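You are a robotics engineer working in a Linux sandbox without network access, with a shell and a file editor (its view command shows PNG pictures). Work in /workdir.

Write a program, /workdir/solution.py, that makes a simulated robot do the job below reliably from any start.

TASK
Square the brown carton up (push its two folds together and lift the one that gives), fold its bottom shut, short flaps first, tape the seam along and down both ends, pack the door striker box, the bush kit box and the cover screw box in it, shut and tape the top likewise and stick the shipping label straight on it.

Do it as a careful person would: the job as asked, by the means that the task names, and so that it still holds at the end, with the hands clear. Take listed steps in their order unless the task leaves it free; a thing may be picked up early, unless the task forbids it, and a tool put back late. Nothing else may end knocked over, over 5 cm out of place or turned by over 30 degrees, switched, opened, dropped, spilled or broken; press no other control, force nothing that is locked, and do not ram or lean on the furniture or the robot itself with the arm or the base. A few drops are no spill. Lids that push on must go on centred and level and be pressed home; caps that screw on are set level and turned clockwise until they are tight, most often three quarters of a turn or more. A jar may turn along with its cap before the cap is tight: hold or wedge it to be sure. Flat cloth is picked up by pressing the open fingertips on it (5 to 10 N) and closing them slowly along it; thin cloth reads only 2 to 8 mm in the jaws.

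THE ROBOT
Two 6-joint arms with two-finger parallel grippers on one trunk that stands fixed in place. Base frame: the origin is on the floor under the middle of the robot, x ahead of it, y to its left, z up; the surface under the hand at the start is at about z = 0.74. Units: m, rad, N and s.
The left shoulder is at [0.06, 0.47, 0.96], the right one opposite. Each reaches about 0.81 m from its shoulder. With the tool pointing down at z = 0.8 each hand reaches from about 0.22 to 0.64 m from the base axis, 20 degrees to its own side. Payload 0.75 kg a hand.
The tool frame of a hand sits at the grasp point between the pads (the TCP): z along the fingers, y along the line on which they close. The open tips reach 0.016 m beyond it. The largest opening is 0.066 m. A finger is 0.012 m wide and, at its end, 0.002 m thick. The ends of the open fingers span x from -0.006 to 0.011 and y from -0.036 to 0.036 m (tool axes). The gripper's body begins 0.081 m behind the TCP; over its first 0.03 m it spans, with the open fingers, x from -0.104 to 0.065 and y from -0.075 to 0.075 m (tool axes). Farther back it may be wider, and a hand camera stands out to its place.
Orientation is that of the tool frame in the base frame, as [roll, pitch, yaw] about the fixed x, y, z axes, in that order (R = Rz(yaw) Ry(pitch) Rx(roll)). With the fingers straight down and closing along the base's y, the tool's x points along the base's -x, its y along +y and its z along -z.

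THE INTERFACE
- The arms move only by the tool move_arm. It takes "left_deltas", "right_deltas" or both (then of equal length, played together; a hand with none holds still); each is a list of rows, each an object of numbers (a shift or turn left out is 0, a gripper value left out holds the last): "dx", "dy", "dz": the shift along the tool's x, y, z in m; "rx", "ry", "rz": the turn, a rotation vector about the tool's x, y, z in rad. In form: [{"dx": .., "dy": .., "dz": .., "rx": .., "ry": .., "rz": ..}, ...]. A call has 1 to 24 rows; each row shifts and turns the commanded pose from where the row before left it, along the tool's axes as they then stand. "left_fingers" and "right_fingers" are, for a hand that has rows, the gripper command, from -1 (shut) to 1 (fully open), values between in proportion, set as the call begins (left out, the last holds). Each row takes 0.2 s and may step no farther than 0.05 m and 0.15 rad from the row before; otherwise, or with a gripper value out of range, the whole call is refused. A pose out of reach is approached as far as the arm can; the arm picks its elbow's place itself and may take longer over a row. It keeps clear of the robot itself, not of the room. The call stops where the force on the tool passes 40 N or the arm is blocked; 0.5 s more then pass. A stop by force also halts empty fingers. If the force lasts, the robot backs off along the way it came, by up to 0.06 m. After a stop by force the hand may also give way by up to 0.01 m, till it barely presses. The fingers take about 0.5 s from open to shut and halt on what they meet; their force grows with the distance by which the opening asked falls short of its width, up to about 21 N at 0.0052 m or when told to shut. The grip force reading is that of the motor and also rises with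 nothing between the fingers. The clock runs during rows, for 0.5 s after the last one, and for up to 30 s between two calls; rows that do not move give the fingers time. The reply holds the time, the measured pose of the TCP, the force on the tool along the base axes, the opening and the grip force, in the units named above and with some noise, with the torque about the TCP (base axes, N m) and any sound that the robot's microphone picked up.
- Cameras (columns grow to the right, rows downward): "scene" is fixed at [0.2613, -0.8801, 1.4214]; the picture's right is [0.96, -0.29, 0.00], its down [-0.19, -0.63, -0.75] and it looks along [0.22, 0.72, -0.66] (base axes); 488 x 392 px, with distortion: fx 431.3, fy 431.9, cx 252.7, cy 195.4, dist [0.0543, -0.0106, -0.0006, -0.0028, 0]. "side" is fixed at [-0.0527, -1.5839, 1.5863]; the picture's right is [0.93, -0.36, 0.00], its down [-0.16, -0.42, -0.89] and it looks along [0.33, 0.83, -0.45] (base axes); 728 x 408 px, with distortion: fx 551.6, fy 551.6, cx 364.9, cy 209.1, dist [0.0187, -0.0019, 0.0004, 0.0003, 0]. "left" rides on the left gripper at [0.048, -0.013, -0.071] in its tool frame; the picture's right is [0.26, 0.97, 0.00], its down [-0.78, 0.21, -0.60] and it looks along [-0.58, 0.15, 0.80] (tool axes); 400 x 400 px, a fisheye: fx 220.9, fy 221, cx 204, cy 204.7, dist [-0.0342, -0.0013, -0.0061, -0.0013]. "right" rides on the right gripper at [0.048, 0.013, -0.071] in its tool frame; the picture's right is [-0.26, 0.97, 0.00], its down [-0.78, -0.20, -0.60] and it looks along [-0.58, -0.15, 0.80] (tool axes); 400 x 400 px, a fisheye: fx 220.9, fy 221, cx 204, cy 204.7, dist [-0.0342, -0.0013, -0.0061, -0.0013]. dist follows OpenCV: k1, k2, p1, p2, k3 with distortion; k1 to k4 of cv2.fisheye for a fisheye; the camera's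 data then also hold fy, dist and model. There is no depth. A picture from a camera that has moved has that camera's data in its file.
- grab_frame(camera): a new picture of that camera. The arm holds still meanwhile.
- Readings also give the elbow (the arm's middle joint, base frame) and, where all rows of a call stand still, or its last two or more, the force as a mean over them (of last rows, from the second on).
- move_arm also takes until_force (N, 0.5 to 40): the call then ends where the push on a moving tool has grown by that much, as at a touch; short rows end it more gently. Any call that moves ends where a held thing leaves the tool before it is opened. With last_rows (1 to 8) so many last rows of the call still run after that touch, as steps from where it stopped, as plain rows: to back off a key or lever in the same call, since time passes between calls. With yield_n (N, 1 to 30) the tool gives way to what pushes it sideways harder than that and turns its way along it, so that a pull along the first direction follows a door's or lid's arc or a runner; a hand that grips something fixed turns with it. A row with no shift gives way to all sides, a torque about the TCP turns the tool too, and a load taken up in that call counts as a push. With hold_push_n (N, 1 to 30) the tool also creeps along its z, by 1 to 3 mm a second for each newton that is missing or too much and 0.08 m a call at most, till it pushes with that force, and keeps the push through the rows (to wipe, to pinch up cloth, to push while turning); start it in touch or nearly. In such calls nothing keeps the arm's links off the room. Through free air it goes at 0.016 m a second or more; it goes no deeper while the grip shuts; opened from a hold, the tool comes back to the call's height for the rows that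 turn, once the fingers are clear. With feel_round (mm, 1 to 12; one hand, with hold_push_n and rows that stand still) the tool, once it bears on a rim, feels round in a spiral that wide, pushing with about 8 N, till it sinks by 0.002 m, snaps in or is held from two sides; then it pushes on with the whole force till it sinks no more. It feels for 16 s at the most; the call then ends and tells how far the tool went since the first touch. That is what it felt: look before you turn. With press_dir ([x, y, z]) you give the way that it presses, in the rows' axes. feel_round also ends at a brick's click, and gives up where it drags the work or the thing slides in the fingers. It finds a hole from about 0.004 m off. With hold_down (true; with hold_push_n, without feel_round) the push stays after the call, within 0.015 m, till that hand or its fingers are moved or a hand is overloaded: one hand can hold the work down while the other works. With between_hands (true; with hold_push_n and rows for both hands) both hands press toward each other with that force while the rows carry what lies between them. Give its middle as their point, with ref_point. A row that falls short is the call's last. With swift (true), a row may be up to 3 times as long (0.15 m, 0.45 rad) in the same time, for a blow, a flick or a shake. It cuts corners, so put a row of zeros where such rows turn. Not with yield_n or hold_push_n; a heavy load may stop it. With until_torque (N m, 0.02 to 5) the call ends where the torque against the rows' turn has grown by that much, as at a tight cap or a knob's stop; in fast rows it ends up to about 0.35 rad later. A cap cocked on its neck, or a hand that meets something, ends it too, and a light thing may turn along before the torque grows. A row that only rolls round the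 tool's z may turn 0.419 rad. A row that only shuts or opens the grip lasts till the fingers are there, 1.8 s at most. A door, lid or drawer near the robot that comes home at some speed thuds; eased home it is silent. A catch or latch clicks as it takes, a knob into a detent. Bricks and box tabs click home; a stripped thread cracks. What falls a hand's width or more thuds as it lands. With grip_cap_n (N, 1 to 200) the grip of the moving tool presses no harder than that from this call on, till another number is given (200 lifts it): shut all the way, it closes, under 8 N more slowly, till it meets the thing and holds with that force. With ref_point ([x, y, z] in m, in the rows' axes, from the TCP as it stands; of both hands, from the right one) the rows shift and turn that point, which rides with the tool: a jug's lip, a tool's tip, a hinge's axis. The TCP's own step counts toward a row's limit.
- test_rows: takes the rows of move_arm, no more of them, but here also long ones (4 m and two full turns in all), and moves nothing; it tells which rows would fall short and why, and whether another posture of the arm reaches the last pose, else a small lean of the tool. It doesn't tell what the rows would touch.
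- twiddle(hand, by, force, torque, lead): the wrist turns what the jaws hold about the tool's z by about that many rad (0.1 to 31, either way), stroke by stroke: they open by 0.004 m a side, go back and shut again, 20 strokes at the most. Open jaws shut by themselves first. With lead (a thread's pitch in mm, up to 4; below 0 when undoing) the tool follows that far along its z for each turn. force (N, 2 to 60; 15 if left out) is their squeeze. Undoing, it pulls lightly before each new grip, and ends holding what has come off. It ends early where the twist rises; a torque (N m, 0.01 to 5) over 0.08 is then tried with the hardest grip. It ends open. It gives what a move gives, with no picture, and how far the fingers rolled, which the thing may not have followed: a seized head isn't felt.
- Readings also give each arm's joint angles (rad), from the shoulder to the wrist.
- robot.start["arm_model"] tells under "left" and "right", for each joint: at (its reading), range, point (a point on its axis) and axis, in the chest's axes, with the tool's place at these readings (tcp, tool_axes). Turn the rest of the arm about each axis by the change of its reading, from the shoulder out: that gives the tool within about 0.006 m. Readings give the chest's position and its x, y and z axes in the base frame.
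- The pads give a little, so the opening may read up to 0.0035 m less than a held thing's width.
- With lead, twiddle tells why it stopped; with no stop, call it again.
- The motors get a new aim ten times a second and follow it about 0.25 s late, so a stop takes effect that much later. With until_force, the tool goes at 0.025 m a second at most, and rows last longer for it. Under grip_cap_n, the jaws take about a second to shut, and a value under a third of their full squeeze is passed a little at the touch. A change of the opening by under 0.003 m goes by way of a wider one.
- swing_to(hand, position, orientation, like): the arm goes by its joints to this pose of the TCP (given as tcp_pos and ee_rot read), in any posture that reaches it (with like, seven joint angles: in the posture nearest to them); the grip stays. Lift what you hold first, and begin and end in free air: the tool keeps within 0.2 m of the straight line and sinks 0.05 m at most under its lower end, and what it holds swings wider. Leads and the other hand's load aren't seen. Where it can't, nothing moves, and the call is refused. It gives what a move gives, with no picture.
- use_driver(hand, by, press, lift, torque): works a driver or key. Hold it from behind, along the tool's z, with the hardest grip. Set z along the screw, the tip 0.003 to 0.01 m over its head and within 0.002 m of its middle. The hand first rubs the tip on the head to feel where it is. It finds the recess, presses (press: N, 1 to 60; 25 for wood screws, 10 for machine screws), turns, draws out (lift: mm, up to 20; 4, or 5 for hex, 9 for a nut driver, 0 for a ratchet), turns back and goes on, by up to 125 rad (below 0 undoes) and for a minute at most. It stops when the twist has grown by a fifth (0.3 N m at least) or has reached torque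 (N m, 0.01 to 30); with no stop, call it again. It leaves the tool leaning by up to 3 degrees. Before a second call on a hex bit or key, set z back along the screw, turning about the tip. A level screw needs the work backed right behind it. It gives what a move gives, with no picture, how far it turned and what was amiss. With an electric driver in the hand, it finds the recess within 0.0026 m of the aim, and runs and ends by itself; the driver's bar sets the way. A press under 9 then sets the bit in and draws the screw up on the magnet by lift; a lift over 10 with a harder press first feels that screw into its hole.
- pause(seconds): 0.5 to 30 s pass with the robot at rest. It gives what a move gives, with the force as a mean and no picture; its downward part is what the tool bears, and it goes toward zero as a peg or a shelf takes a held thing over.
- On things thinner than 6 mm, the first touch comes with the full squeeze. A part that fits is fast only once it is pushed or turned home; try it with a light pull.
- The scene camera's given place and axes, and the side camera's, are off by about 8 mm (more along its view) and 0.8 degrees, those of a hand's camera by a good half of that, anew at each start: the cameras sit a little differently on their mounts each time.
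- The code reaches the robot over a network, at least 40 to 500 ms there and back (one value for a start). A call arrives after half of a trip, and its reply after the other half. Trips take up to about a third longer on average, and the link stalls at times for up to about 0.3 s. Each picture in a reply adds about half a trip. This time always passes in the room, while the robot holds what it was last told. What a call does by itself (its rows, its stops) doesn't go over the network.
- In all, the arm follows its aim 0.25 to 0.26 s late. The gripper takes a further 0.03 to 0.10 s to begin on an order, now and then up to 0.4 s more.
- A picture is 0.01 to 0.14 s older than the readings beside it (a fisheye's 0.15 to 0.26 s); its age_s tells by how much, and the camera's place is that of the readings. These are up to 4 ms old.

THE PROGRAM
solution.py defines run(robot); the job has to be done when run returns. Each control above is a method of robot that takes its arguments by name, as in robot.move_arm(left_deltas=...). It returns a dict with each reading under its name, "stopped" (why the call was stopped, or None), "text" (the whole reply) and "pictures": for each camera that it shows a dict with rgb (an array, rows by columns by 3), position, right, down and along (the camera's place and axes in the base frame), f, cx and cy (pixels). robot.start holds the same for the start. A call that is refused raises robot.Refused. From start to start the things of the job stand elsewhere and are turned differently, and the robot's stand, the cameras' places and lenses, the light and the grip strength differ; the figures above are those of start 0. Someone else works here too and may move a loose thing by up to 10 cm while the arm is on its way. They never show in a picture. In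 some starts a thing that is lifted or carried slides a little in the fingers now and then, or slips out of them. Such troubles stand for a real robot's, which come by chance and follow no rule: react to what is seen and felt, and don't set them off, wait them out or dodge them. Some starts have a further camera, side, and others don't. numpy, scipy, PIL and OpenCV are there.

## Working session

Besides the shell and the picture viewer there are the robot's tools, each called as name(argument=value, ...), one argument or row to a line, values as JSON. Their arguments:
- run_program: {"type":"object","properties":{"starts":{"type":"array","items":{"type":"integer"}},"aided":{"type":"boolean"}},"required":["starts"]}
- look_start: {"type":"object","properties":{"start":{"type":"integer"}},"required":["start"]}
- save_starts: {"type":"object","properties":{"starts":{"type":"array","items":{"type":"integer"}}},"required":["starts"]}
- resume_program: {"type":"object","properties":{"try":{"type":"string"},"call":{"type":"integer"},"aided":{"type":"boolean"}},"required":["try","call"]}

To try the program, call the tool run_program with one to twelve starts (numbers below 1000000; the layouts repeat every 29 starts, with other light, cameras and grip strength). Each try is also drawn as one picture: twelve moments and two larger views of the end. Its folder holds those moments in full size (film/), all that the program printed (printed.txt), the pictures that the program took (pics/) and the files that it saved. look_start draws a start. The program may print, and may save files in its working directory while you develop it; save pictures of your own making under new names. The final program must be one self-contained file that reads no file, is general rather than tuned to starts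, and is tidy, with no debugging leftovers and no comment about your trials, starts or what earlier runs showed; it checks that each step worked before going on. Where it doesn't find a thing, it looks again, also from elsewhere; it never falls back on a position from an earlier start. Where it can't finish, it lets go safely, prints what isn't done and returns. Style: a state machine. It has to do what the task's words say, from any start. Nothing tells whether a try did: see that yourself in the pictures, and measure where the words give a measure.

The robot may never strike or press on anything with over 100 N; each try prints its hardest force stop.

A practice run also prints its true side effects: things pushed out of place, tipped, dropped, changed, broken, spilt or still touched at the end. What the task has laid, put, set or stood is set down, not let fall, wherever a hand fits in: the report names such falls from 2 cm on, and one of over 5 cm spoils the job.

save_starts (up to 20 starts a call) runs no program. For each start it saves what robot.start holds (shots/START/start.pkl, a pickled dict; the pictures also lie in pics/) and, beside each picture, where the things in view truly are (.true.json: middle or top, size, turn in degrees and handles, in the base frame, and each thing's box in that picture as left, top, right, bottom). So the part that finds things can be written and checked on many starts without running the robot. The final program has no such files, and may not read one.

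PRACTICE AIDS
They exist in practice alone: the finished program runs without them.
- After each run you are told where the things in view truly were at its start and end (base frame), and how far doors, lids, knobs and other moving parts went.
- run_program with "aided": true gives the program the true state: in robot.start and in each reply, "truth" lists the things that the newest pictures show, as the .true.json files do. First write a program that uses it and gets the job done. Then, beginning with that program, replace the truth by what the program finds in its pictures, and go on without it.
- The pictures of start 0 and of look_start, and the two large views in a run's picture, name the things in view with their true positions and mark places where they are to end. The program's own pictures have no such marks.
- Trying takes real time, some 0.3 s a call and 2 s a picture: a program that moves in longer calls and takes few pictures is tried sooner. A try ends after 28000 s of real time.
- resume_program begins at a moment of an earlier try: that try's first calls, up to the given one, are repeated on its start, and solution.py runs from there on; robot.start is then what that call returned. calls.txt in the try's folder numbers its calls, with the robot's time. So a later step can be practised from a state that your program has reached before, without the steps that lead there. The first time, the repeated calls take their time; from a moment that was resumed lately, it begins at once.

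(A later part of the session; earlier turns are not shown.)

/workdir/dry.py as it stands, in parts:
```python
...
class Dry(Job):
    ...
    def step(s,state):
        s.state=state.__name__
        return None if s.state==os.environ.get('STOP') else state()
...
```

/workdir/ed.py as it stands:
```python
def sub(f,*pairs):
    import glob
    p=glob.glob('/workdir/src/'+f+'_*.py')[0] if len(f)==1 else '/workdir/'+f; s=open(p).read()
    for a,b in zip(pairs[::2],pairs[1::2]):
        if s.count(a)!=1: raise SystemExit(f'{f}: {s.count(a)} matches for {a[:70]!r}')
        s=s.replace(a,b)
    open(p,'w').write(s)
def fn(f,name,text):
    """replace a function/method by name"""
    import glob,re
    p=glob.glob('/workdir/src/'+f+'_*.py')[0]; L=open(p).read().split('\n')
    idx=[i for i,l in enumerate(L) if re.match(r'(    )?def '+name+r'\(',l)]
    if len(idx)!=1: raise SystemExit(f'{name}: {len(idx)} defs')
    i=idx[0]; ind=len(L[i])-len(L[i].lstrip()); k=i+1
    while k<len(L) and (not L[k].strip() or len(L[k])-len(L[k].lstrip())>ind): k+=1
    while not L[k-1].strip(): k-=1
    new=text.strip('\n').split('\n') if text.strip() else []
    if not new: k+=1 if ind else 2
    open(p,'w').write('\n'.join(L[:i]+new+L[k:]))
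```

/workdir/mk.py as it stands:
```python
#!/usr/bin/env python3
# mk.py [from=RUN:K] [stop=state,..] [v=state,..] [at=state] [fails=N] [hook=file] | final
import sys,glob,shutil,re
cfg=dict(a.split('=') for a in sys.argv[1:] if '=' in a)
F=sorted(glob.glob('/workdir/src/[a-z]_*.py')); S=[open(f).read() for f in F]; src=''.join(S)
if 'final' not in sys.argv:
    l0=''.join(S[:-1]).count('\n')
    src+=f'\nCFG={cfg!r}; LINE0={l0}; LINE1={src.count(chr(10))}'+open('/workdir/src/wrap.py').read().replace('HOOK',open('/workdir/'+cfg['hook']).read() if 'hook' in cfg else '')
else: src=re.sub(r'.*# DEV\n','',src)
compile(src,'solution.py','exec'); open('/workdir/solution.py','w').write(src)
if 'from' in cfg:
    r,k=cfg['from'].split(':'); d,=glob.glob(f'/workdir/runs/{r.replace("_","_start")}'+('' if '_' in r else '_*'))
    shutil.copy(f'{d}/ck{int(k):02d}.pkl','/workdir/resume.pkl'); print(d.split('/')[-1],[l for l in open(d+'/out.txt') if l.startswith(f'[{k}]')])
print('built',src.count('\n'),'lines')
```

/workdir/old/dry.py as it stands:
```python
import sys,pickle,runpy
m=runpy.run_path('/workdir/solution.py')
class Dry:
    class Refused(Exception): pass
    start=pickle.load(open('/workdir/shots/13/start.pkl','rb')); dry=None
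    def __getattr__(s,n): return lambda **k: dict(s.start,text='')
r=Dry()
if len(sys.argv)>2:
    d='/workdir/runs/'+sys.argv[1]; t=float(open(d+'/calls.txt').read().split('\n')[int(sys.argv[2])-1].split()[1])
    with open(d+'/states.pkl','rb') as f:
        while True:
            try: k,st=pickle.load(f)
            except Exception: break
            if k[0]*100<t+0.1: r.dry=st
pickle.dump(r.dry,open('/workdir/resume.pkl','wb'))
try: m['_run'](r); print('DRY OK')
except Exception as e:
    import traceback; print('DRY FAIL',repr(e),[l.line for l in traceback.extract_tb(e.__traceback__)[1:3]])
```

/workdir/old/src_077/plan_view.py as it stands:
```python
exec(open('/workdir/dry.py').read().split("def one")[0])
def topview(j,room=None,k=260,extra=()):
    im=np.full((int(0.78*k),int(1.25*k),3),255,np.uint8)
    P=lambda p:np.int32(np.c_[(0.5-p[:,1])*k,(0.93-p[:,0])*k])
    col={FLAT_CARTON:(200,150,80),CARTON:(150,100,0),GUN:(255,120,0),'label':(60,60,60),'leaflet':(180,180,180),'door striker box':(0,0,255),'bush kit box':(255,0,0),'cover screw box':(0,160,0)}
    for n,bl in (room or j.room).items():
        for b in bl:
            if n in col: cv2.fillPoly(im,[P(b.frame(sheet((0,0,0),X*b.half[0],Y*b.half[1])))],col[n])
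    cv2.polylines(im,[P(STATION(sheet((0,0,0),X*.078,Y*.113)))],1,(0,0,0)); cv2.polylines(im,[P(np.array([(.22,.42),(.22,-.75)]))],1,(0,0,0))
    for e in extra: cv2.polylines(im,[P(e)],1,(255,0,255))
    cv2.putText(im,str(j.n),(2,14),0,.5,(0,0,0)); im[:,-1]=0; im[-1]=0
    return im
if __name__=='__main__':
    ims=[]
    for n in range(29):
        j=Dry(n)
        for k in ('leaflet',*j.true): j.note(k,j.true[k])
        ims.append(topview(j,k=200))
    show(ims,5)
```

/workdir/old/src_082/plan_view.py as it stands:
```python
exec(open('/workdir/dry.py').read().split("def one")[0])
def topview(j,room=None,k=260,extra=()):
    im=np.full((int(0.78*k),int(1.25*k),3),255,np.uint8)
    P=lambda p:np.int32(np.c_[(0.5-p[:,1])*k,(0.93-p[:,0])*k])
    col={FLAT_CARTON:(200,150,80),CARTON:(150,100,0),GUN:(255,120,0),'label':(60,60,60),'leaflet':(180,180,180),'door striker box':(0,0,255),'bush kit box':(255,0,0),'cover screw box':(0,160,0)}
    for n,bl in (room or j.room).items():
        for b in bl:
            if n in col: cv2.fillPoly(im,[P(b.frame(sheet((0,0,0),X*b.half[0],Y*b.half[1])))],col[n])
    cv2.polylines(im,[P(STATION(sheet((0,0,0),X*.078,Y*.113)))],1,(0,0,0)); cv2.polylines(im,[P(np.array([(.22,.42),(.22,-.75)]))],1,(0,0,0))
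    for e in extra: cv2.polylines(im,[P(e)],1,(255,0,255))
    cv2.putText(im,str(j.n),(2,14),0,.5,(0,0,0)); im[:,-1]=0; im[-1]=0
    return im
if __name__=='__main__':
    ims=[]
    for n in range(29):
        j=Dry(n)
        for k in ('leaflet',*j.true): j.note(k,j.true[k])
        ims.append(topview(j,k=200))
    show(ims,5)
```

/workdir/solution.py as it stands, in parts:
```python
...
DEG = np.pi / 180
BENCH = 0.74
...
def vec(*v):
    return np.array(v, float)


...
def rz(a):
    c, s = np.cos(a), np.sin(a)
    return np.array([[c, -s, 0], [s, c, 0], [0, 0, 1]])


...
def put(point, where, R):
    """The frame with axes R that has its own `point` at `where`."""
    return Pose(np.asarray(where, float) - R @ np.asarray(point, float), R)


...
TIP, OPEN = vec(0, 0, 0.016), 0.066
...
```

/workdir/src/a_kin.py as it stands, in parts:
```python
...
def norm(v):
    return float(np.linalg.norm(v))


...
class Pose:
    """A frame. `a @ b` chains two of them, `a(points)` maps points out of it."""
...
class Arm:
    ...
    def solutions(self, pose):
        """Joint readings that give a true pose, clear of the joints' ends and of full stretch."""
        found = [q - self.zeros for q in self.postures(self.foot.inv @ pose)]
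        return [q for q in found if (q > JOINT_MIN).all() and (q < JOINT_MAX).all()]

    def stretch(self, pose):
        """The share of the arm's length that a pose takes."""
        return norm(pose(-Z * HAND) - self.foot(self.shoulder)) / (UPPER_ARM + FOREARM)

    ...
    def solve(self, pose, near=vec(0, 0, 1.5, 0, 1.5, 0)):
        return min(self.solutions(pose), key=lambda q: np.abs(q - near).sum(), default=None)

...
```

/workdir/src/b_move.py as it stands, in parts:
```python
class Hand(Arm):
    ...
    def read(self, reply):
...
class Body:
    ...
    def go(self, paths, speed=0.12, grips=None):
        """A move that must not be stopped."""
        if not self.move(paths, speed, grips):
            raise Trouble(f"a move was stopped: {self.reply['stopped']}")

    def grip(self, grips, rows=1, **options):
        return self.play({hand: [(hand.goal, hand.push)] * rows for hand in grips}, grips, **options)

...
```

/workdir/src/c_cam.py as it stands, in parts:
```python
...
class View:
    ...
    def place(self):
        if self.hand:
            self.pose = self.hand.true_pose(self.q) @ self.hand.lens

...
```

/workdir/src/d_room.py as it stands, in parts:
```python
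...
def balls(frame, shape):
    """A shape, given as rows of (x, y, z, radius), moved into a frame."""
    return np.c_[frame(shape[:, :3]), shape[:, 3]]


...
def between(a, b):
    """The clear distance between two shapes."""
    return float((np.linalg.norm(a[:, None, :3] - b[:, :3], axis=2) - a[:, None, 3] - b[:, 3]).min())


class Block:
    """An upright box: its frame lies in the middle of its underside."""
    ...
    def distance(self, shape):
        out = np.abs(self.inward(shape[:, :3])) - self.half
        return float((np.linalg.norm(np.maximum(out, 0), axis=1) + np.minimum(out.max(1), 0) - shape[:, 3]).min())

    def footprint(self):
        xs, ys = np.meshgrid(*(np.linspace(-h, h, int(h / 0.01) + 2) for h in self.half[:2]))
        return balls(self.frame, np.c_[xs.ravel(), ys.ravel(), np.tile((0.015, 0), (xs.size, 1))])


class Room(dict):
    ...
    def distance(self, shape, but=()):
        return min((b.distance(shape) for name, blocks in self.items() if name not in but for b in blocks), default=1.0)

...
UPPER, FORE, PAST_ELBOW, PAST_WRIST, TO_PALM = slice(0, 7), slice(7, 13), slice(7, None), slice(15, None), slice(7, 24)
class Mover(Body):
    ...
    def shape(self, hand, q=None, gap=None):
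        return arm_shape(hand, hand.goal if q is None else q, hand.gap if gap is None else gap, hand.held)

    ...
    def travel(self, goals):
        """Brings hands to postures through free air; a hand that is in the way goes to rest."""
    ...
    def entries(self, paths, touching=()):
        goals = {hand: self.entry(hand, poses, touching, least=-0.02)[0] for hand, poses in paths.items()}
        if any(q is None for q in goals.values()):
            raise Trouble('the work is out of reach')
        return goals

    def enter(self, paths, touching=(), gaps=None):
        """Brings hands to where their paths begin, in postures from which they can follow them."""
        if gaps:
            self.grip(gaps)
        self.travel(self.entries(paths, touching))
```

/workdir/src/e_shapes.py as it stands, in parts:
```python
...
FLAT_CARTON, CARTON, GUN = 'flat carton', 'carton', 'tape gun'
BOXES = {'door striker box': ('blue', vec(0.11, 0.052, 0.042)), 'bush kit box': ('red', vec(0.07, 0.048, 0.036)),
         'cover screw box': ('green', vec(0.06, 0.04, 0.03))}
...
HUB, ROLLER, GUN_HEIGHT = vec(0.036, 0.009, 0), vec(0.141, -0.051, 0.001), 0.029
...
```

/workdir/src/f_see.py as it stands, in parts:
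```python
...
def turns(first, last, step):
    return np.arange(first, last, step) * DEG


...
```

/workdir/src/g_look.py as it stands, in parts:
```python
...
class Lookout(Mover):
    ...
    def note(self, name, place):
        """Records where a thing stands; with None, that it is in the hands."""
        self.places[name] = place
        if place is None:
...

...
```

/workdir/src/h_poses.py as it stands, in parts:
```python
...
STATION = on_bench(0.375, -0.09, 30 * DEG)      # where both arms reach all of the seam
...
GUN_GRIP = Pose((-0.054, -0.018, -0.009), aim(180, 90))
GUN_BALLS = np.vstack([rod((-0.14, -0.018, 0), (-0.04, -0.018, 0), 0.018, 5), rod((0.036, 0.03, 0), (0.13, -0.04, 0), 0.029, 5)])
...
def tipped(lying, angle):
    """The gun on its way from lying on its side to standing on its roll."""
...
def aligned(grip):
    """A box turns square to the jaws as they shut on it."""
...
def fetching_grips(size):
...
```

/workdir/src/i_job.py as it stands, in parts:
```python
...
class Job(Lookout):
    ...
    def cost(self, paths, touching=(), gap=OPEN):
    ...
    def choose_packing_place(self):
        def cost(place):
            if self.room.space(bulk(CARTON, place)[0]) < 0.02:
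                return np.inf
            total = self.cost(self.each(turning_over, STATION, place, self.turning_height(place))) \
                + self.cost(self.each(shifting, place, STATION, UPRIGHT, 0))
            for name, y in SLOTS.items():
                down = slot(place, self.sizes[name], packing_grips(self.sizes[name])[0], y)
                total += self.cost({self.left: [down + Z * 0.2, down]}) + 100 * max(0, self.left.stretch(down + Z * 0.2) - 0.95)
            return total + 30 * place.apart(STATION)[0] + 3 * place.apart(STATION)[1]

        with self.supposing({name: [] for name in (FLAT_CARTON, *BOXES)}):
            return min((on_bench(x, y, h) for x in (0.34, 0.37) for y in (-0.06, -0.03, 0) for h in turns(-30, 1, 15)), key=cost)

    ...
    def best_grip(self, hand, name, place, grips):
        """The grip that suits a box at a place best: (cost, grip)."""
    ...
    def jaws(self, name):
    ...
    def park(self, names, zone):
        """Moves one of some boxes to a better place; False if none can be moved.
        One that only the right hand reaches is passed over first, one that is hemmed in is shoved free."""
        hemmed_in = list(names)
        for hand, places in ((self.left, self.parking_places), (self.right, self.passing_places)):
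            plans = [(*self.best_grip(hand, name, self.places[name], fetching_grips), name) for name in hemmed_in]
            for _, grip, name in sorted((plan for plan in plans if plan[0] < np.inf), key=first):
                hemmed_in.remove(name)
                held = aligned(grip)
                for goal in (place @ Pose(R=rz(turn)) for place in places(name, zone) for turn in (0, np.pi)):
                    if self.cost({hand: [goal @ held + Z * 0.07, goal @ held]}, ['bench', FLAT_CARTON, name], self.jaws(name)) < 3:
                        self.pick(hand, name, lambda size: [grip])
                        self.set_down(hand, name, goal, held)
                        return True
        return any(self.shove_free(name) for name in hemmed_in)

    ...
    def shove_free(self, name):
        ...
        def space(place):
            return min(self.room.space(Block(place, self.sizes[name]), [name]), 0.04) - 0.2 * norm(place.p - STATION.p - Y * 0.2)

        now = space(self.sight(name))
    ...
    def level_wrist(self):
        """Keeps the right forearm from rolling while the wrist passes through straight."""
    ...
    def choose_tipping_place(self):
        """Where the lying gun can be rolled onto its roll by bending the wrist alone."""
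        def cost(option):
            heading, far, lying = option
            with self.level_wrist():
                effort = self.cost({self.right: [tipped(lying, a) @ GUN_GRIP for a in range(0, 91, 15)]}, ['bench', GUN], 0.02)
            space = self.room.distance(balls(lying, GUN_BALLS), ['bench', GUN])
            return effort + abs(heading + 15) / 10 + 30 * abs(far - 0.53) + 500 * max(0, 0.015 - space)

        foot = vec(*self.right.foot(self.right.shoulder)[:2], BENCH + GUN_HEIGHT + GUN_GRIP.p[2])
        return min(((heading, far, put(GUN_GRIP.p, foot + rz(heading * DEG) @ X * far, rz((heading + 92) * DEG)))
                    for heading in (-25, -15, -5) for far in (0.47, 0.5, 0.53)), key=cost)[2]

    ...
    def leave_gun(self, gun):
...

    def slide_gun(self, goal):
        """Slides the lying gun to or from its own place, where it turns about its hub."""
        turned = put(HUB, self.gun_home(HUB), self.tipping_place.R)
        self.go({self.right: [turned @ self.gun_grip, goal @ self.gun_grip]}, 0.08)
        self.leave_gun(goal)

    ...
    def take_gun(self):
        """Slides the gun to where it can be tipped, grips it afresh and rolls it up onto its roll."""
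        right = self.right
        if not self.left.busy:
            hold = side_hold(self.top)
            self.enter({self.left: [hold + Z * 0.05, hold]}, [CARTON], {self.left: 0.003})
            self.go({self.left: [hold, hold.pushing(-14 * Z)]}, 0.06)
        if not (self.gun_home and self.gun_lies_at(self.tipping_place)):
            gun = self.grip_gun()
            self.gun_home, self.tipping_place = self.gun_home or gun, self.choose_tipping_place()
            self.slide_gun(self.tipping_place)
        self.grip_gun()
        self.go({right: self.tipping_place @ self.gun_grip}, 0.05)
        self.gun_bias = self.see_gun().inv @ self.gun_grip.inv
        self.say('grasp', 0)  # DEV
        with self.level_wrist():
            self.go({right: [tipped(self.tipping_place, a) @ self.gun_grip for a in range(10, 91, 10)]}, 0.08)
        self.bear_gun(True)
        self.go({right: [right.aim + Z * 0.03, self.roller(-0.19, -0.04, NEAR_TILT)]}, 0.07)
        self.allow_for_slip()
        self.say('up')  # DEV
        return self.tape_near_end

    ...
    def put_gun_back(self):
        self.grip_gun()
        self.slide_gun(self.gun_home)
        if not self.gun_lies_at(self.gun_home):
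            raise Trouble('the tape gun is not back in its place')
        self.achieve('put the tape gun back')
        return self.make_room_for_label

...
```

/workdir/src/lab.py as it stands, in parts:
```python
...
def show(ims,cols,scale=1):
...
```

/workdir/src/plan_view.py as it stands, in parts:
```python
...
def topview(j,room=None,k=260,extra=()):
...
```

```bash
cd /workdir && export OMP_NUM_THREADS=1 OPENBLAS_NUM_THREADS=1; python3 - <<'E'
from ed import *
sub('i',"for x in (0.34, 0.37) for y in (-0.06, -0.03, 0) for h in turns(-30, 1, 15))","for x in (0.31, 0.34) for y in (-0.05, -0.03, 0) for h in turns(-16, 9, 8))")
fn('i','slide_gun','''    def slide_gun(self, back):
        """Slides the lying gun from its own place to the tipping place, or back. It is drawn clear before it turns."""
        drawn = self.gun_home @ Pose(-X * 0.03)
        way = [self.gun_home, drawn, put(HUB, drawn(HUB), self.tipping_place.R), self.tipping_place][::-1 if back else 1]
        self.go({self.right: [gun @ self.gun_grip for gun in way[1:]]}, 0.08)
        self.leave_gun(way[-1])''')
sub('i',"self.slide_gun(self.tipping_place)","self.slide_gun(back=False)","self.slide_gun(self.gun_home)","self.slide_gun(back=True)")
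E
cat > /tmp/p26.py <<'E'
exec(open('/workdir/src/plan_view.py').read().split("if __name__")[0])
ims=[]
for n in map(int,sys.argv[1:]):
  j=Dry(n); st=j.survey
  try:
    while st.__name__!='square_up': st=j.step(st); ims.append(topview(j,k=300)[:,:260])
  except Trouble as e: _p(e)
  _p(n,j.notes,{k[0]:(j.places[k].p[:2].round(3),round(j.places[k].yaw/DEG),j.best_grip(j.left,k,j.places[k],fetching_grips)[0]) for k in BOXES})
show(ims,5)
E
python3 /tmp/p26.py 26 & python3 dry.py 15 17 | cut -c1-300; wait
```

```text
the bush kit box cannot be put aside
26 ['park-ld', 'park-lc', 'push-b-l(40,0)'] {'d': (array([0.34, 0.24]), 0, np.float64(-1.571277692686699)), 'b': (array([0.504, 0.059]), -88, np.float64(inf)), 'c': (array([0.48, 0.22]), -45, np.float64(-1.7028879345993644))}
15 OK park-ld, park-lc, park-rb, park-lb, push-f-lr(48,14), lay_gun_down:r lean6, set_at_stati:r hits tape gun t865 p88 cpu35
17 OK park-lb, park-lc, push-f-lr(53,82), push-f-lr(6,30) t879 p88 cpu32
```

View /workdir/v/m.png

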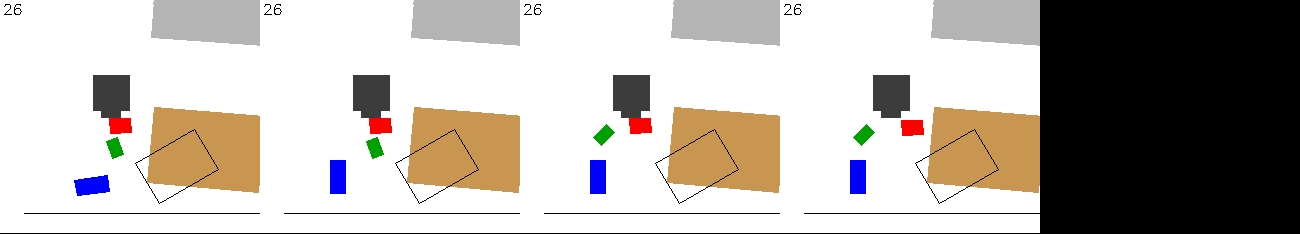

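```bash
cd /workdir && export OMP_NUM_THREADS=1 OPENBLAS_NUM_THREADS=1; python3 - <<'E'
from ed import *
sub('i',"""            return min(self.room.space(Block(place, self.sizes[name]), [name]), 0.04) - 0.2 * norm(place.p - STATION.p - Y * 0.2)
""","""            block = Block(place, self.sizes[name])
            return min(self.room.space(block, [name]), 0.025) + min(self.room['label'][0].distance(block.footprint()), 0.08) \\
                - 0.2 * norm(place.p - STATION.p - Y * 0.2)
""","""            space = self.room.distance(balls(lying, GUN_BALLS), ['bench', GUN])
""","""            gun = balls(lying, GUN_BALLS)
            space = min(self.room.distance(gun, ['bench', GUN]), Block(STATION, (0.16, 0.6, 0.1)).distance(gun))
""")
E
python3 dry.py 26 15 22 13 55 42 | cut -c1-300; ./mk.py fails=5 limit=2400
```

```text
26 FAIL make_room Trouble('the bush kit box cannot be put aside') ["raise Trouble(f'the {in_the_way[0]} cannot be put aside')"] park-ld, park-lc, push-b-l(40,0) t148 p25 cpu9
15 OK park-ld, park-lc, park-rb, park-lb, push-f-lr(48,14), take_gun:r hits leaflet, lay_gun_down:r lean6, lay_gun_down:r hits leaflet, put_gun_back:r hits leaflet t864 p88 cpu31
22 OK park-ld, park-lc, push-b-r(59,0), park-lb t875 p87 cpu16
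13 OK park-ld, push-b-l(60,0), park-lb, push-f-lr(30,0) t870 p88 cpu18
55 FAIL make_room Trouble('the bush kit box cannot be put aside') ["raise Trouble(f'the {in_the_way[0]} cannot be put aside')"] park-ld, park-lc, push-b-l(40,0) t146 p25 cpu8
42 OK park-ld, push-b-l(60,0), park-lb, push-f-lr(30,0) t877 p88 cpu18
built 2393 lines
```

```bash
cd /workdir && export OMP_NUM_THREADS=1 OPENBLAS_NUM_THREADS=1; cat > /tmp/p26.py <<'E'
exec(open('/workdir/src/plan_view.py').read().split("if __name__")[0])
j=Dry(26); st=j.survey
try:
    while st.__name__!='square_up': st=j.step(st)
except Trouble as e: _p(e)
n='bush kit box'; pl=j.places[n]; _p(pl.p,j.places['label'].p,j.places['label'].yaw/DEG,j.room['label'][1].distance(Block(pl,j.sizes[n]).footprint()))
for h in j.both:
  for g in fetching_grips(j.sizes[n]):
    P=pl@g
    for q in h.solutions(P)[:1]:
        sh=j.shape(h,q,j.jaws(n))[PAST_ELBOW]
        o={k[:5]:round(min(b.distance(sh) for b in bl)*1e3) for k,bl in j.room.items() if bl and k not in('bench',n) and min(b.distance(sh) for b in bl)<.01}
        if min(o.values(),default=9)>-4: _p(h.side,g(TIP).round(3),g.R[:,2].round(1),round(h.stretch(P+Z*.06),2),o)
j=Dry(15)
for k in ('leaflet',*j.true): j.note(k,j.true[k])
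j.room[FLAT_CARTON]=[]
foot = vec(*j.right.foot(j.right.shoulder)[:2], BENCH + GUN_HEIGHT + GUN_GRIP.p[2])
for heading in (-35,-25,-15,-5):
  o=[]
  for far in (.44,.47,.5,.53):
    lying=put(GUN_GRIP.p, foot + rz(heading * DEG) @ X * far, rz((heading + 92) * DEG)); gun=balls(lying,GUN_BALLS)
    with j.level_wrist(): e=j.cost({j.right:[tipped(lying,a)@GUN_GRIP for a in range(0,91,15)]},['bench',GUN],.02)
    o.append('%5.1f/%4.0f/%4.0f'%(e,j.room.distance(gun,['bench',GUN])*1e3,Block(STATION,(0.16,0.6,0.1)).distance(gun)*1e3))
  _p(heading,*o)
E
python3 /tmp/p26.py
```

```text
the bush kit box cannot be put aside
[0.50405407 0.05860769 0.74      ] [0.588 0.13  0.74 ] 0.0 0.011739926417435183
right [ 0.017 -0.     0.021] [-0.7  0.2 -0.7] 0.91 {}
-35   inf/  39/ 171   inf/  16/ 196   9.0/   4/ 221   6.9/  15/ 245
-25   inf/  34/ 102   inf/   6/ 127   7.9/ -22/ 151   6.9/ -50/ 176
-15   inf/  43/  26   inf/  13/  48   6.7/ -16/  69   inf/ -46/  90
-5   inf/  66/ -55   inf/  36/ -38   8.9/   6/ -21   inf/ -24/  -3
```

```bash
cd /workdir && export OMP_NUM_THREADS=1 OPENBLAS_NUM_THREADS=1; python3 - <<'E'
from ed import *
sub('i',"""                hemmed_in.remove(name)
                held = aligned(grip)""","""                if hand is self.left:
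                    hemmed_in.remove(name)
                held = aligned(grip)""",
"for heading in (-25, -15, -5) for far in (0.47, 0.5, 0.53)","for heading in (-38, -32, -25, -15, -5) for far in (0.5, 0.53)")
E
python3 dry.py 26 15 55 44 | cut -c1-300; ./mk.py fails=5 limit=2400
```

```text
26 OK park-ld, park-lc, push-b-l(40,0), push-b-r(19,0), make_room:arms, push-b-r(59,0), park-lb t897 p91 cpu18
15 OK park-ld, park-lc, park-rb, park-lb, push-f-lr(48,14) t876 p88 cpu31
55 OK park-ld, park-lc, push-b-l(40,0), push-b-r(19,0), make_room:arms, push-b-r(59,0), park-lb t899 p91 cpu18
44 OK park-ld, park-lc, park-rb, park-lb, push-f-lr(48,14) t883 p88 cpu31
built 2394 lines
```

```bash
cd /workdir && export OMP_NUM_THREADS=1 OPENBLAS_NUM_THREADS=1; python3 - <<'E'
from ed import *
fn('d','enter','''    def enter(self, paths, touching=(), gaps=None):
        """Brings hands to where their paths begin, in postures from which they can follow them.
        An idle hand that is near the other's path goes to rest."""
        if gaps:
            self.grip(gaps)
        goals = self.entries(paths, touching)
        for hand, poses in paths.items():
            other, postures = self.other(hand), (hand.solve(pose, goals[hand]) for pose in poses)
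            if other not in paths and not other.busy \\
                    and any(q is not None and between(self.shape(hand, q), self.shape(other)) < 0.025 for q in postures):
                goals = {other: self.rest[other], **goals}
        self.travel(goals)''')
E
python3 dry.py 26 22 | cut -c1-300; ./mk.py fails=5 limit=2400
```

```text
26 OK park-ld, park-lc, push-b-l(40,0), push-b-r(19,0), push-b-r(59,0), park-lb t903 p91 cpu19
22 OK park-ld, park-lc, push-b-r(59,0), park-lb t886 p87 cpu16
built 2401 lines
```

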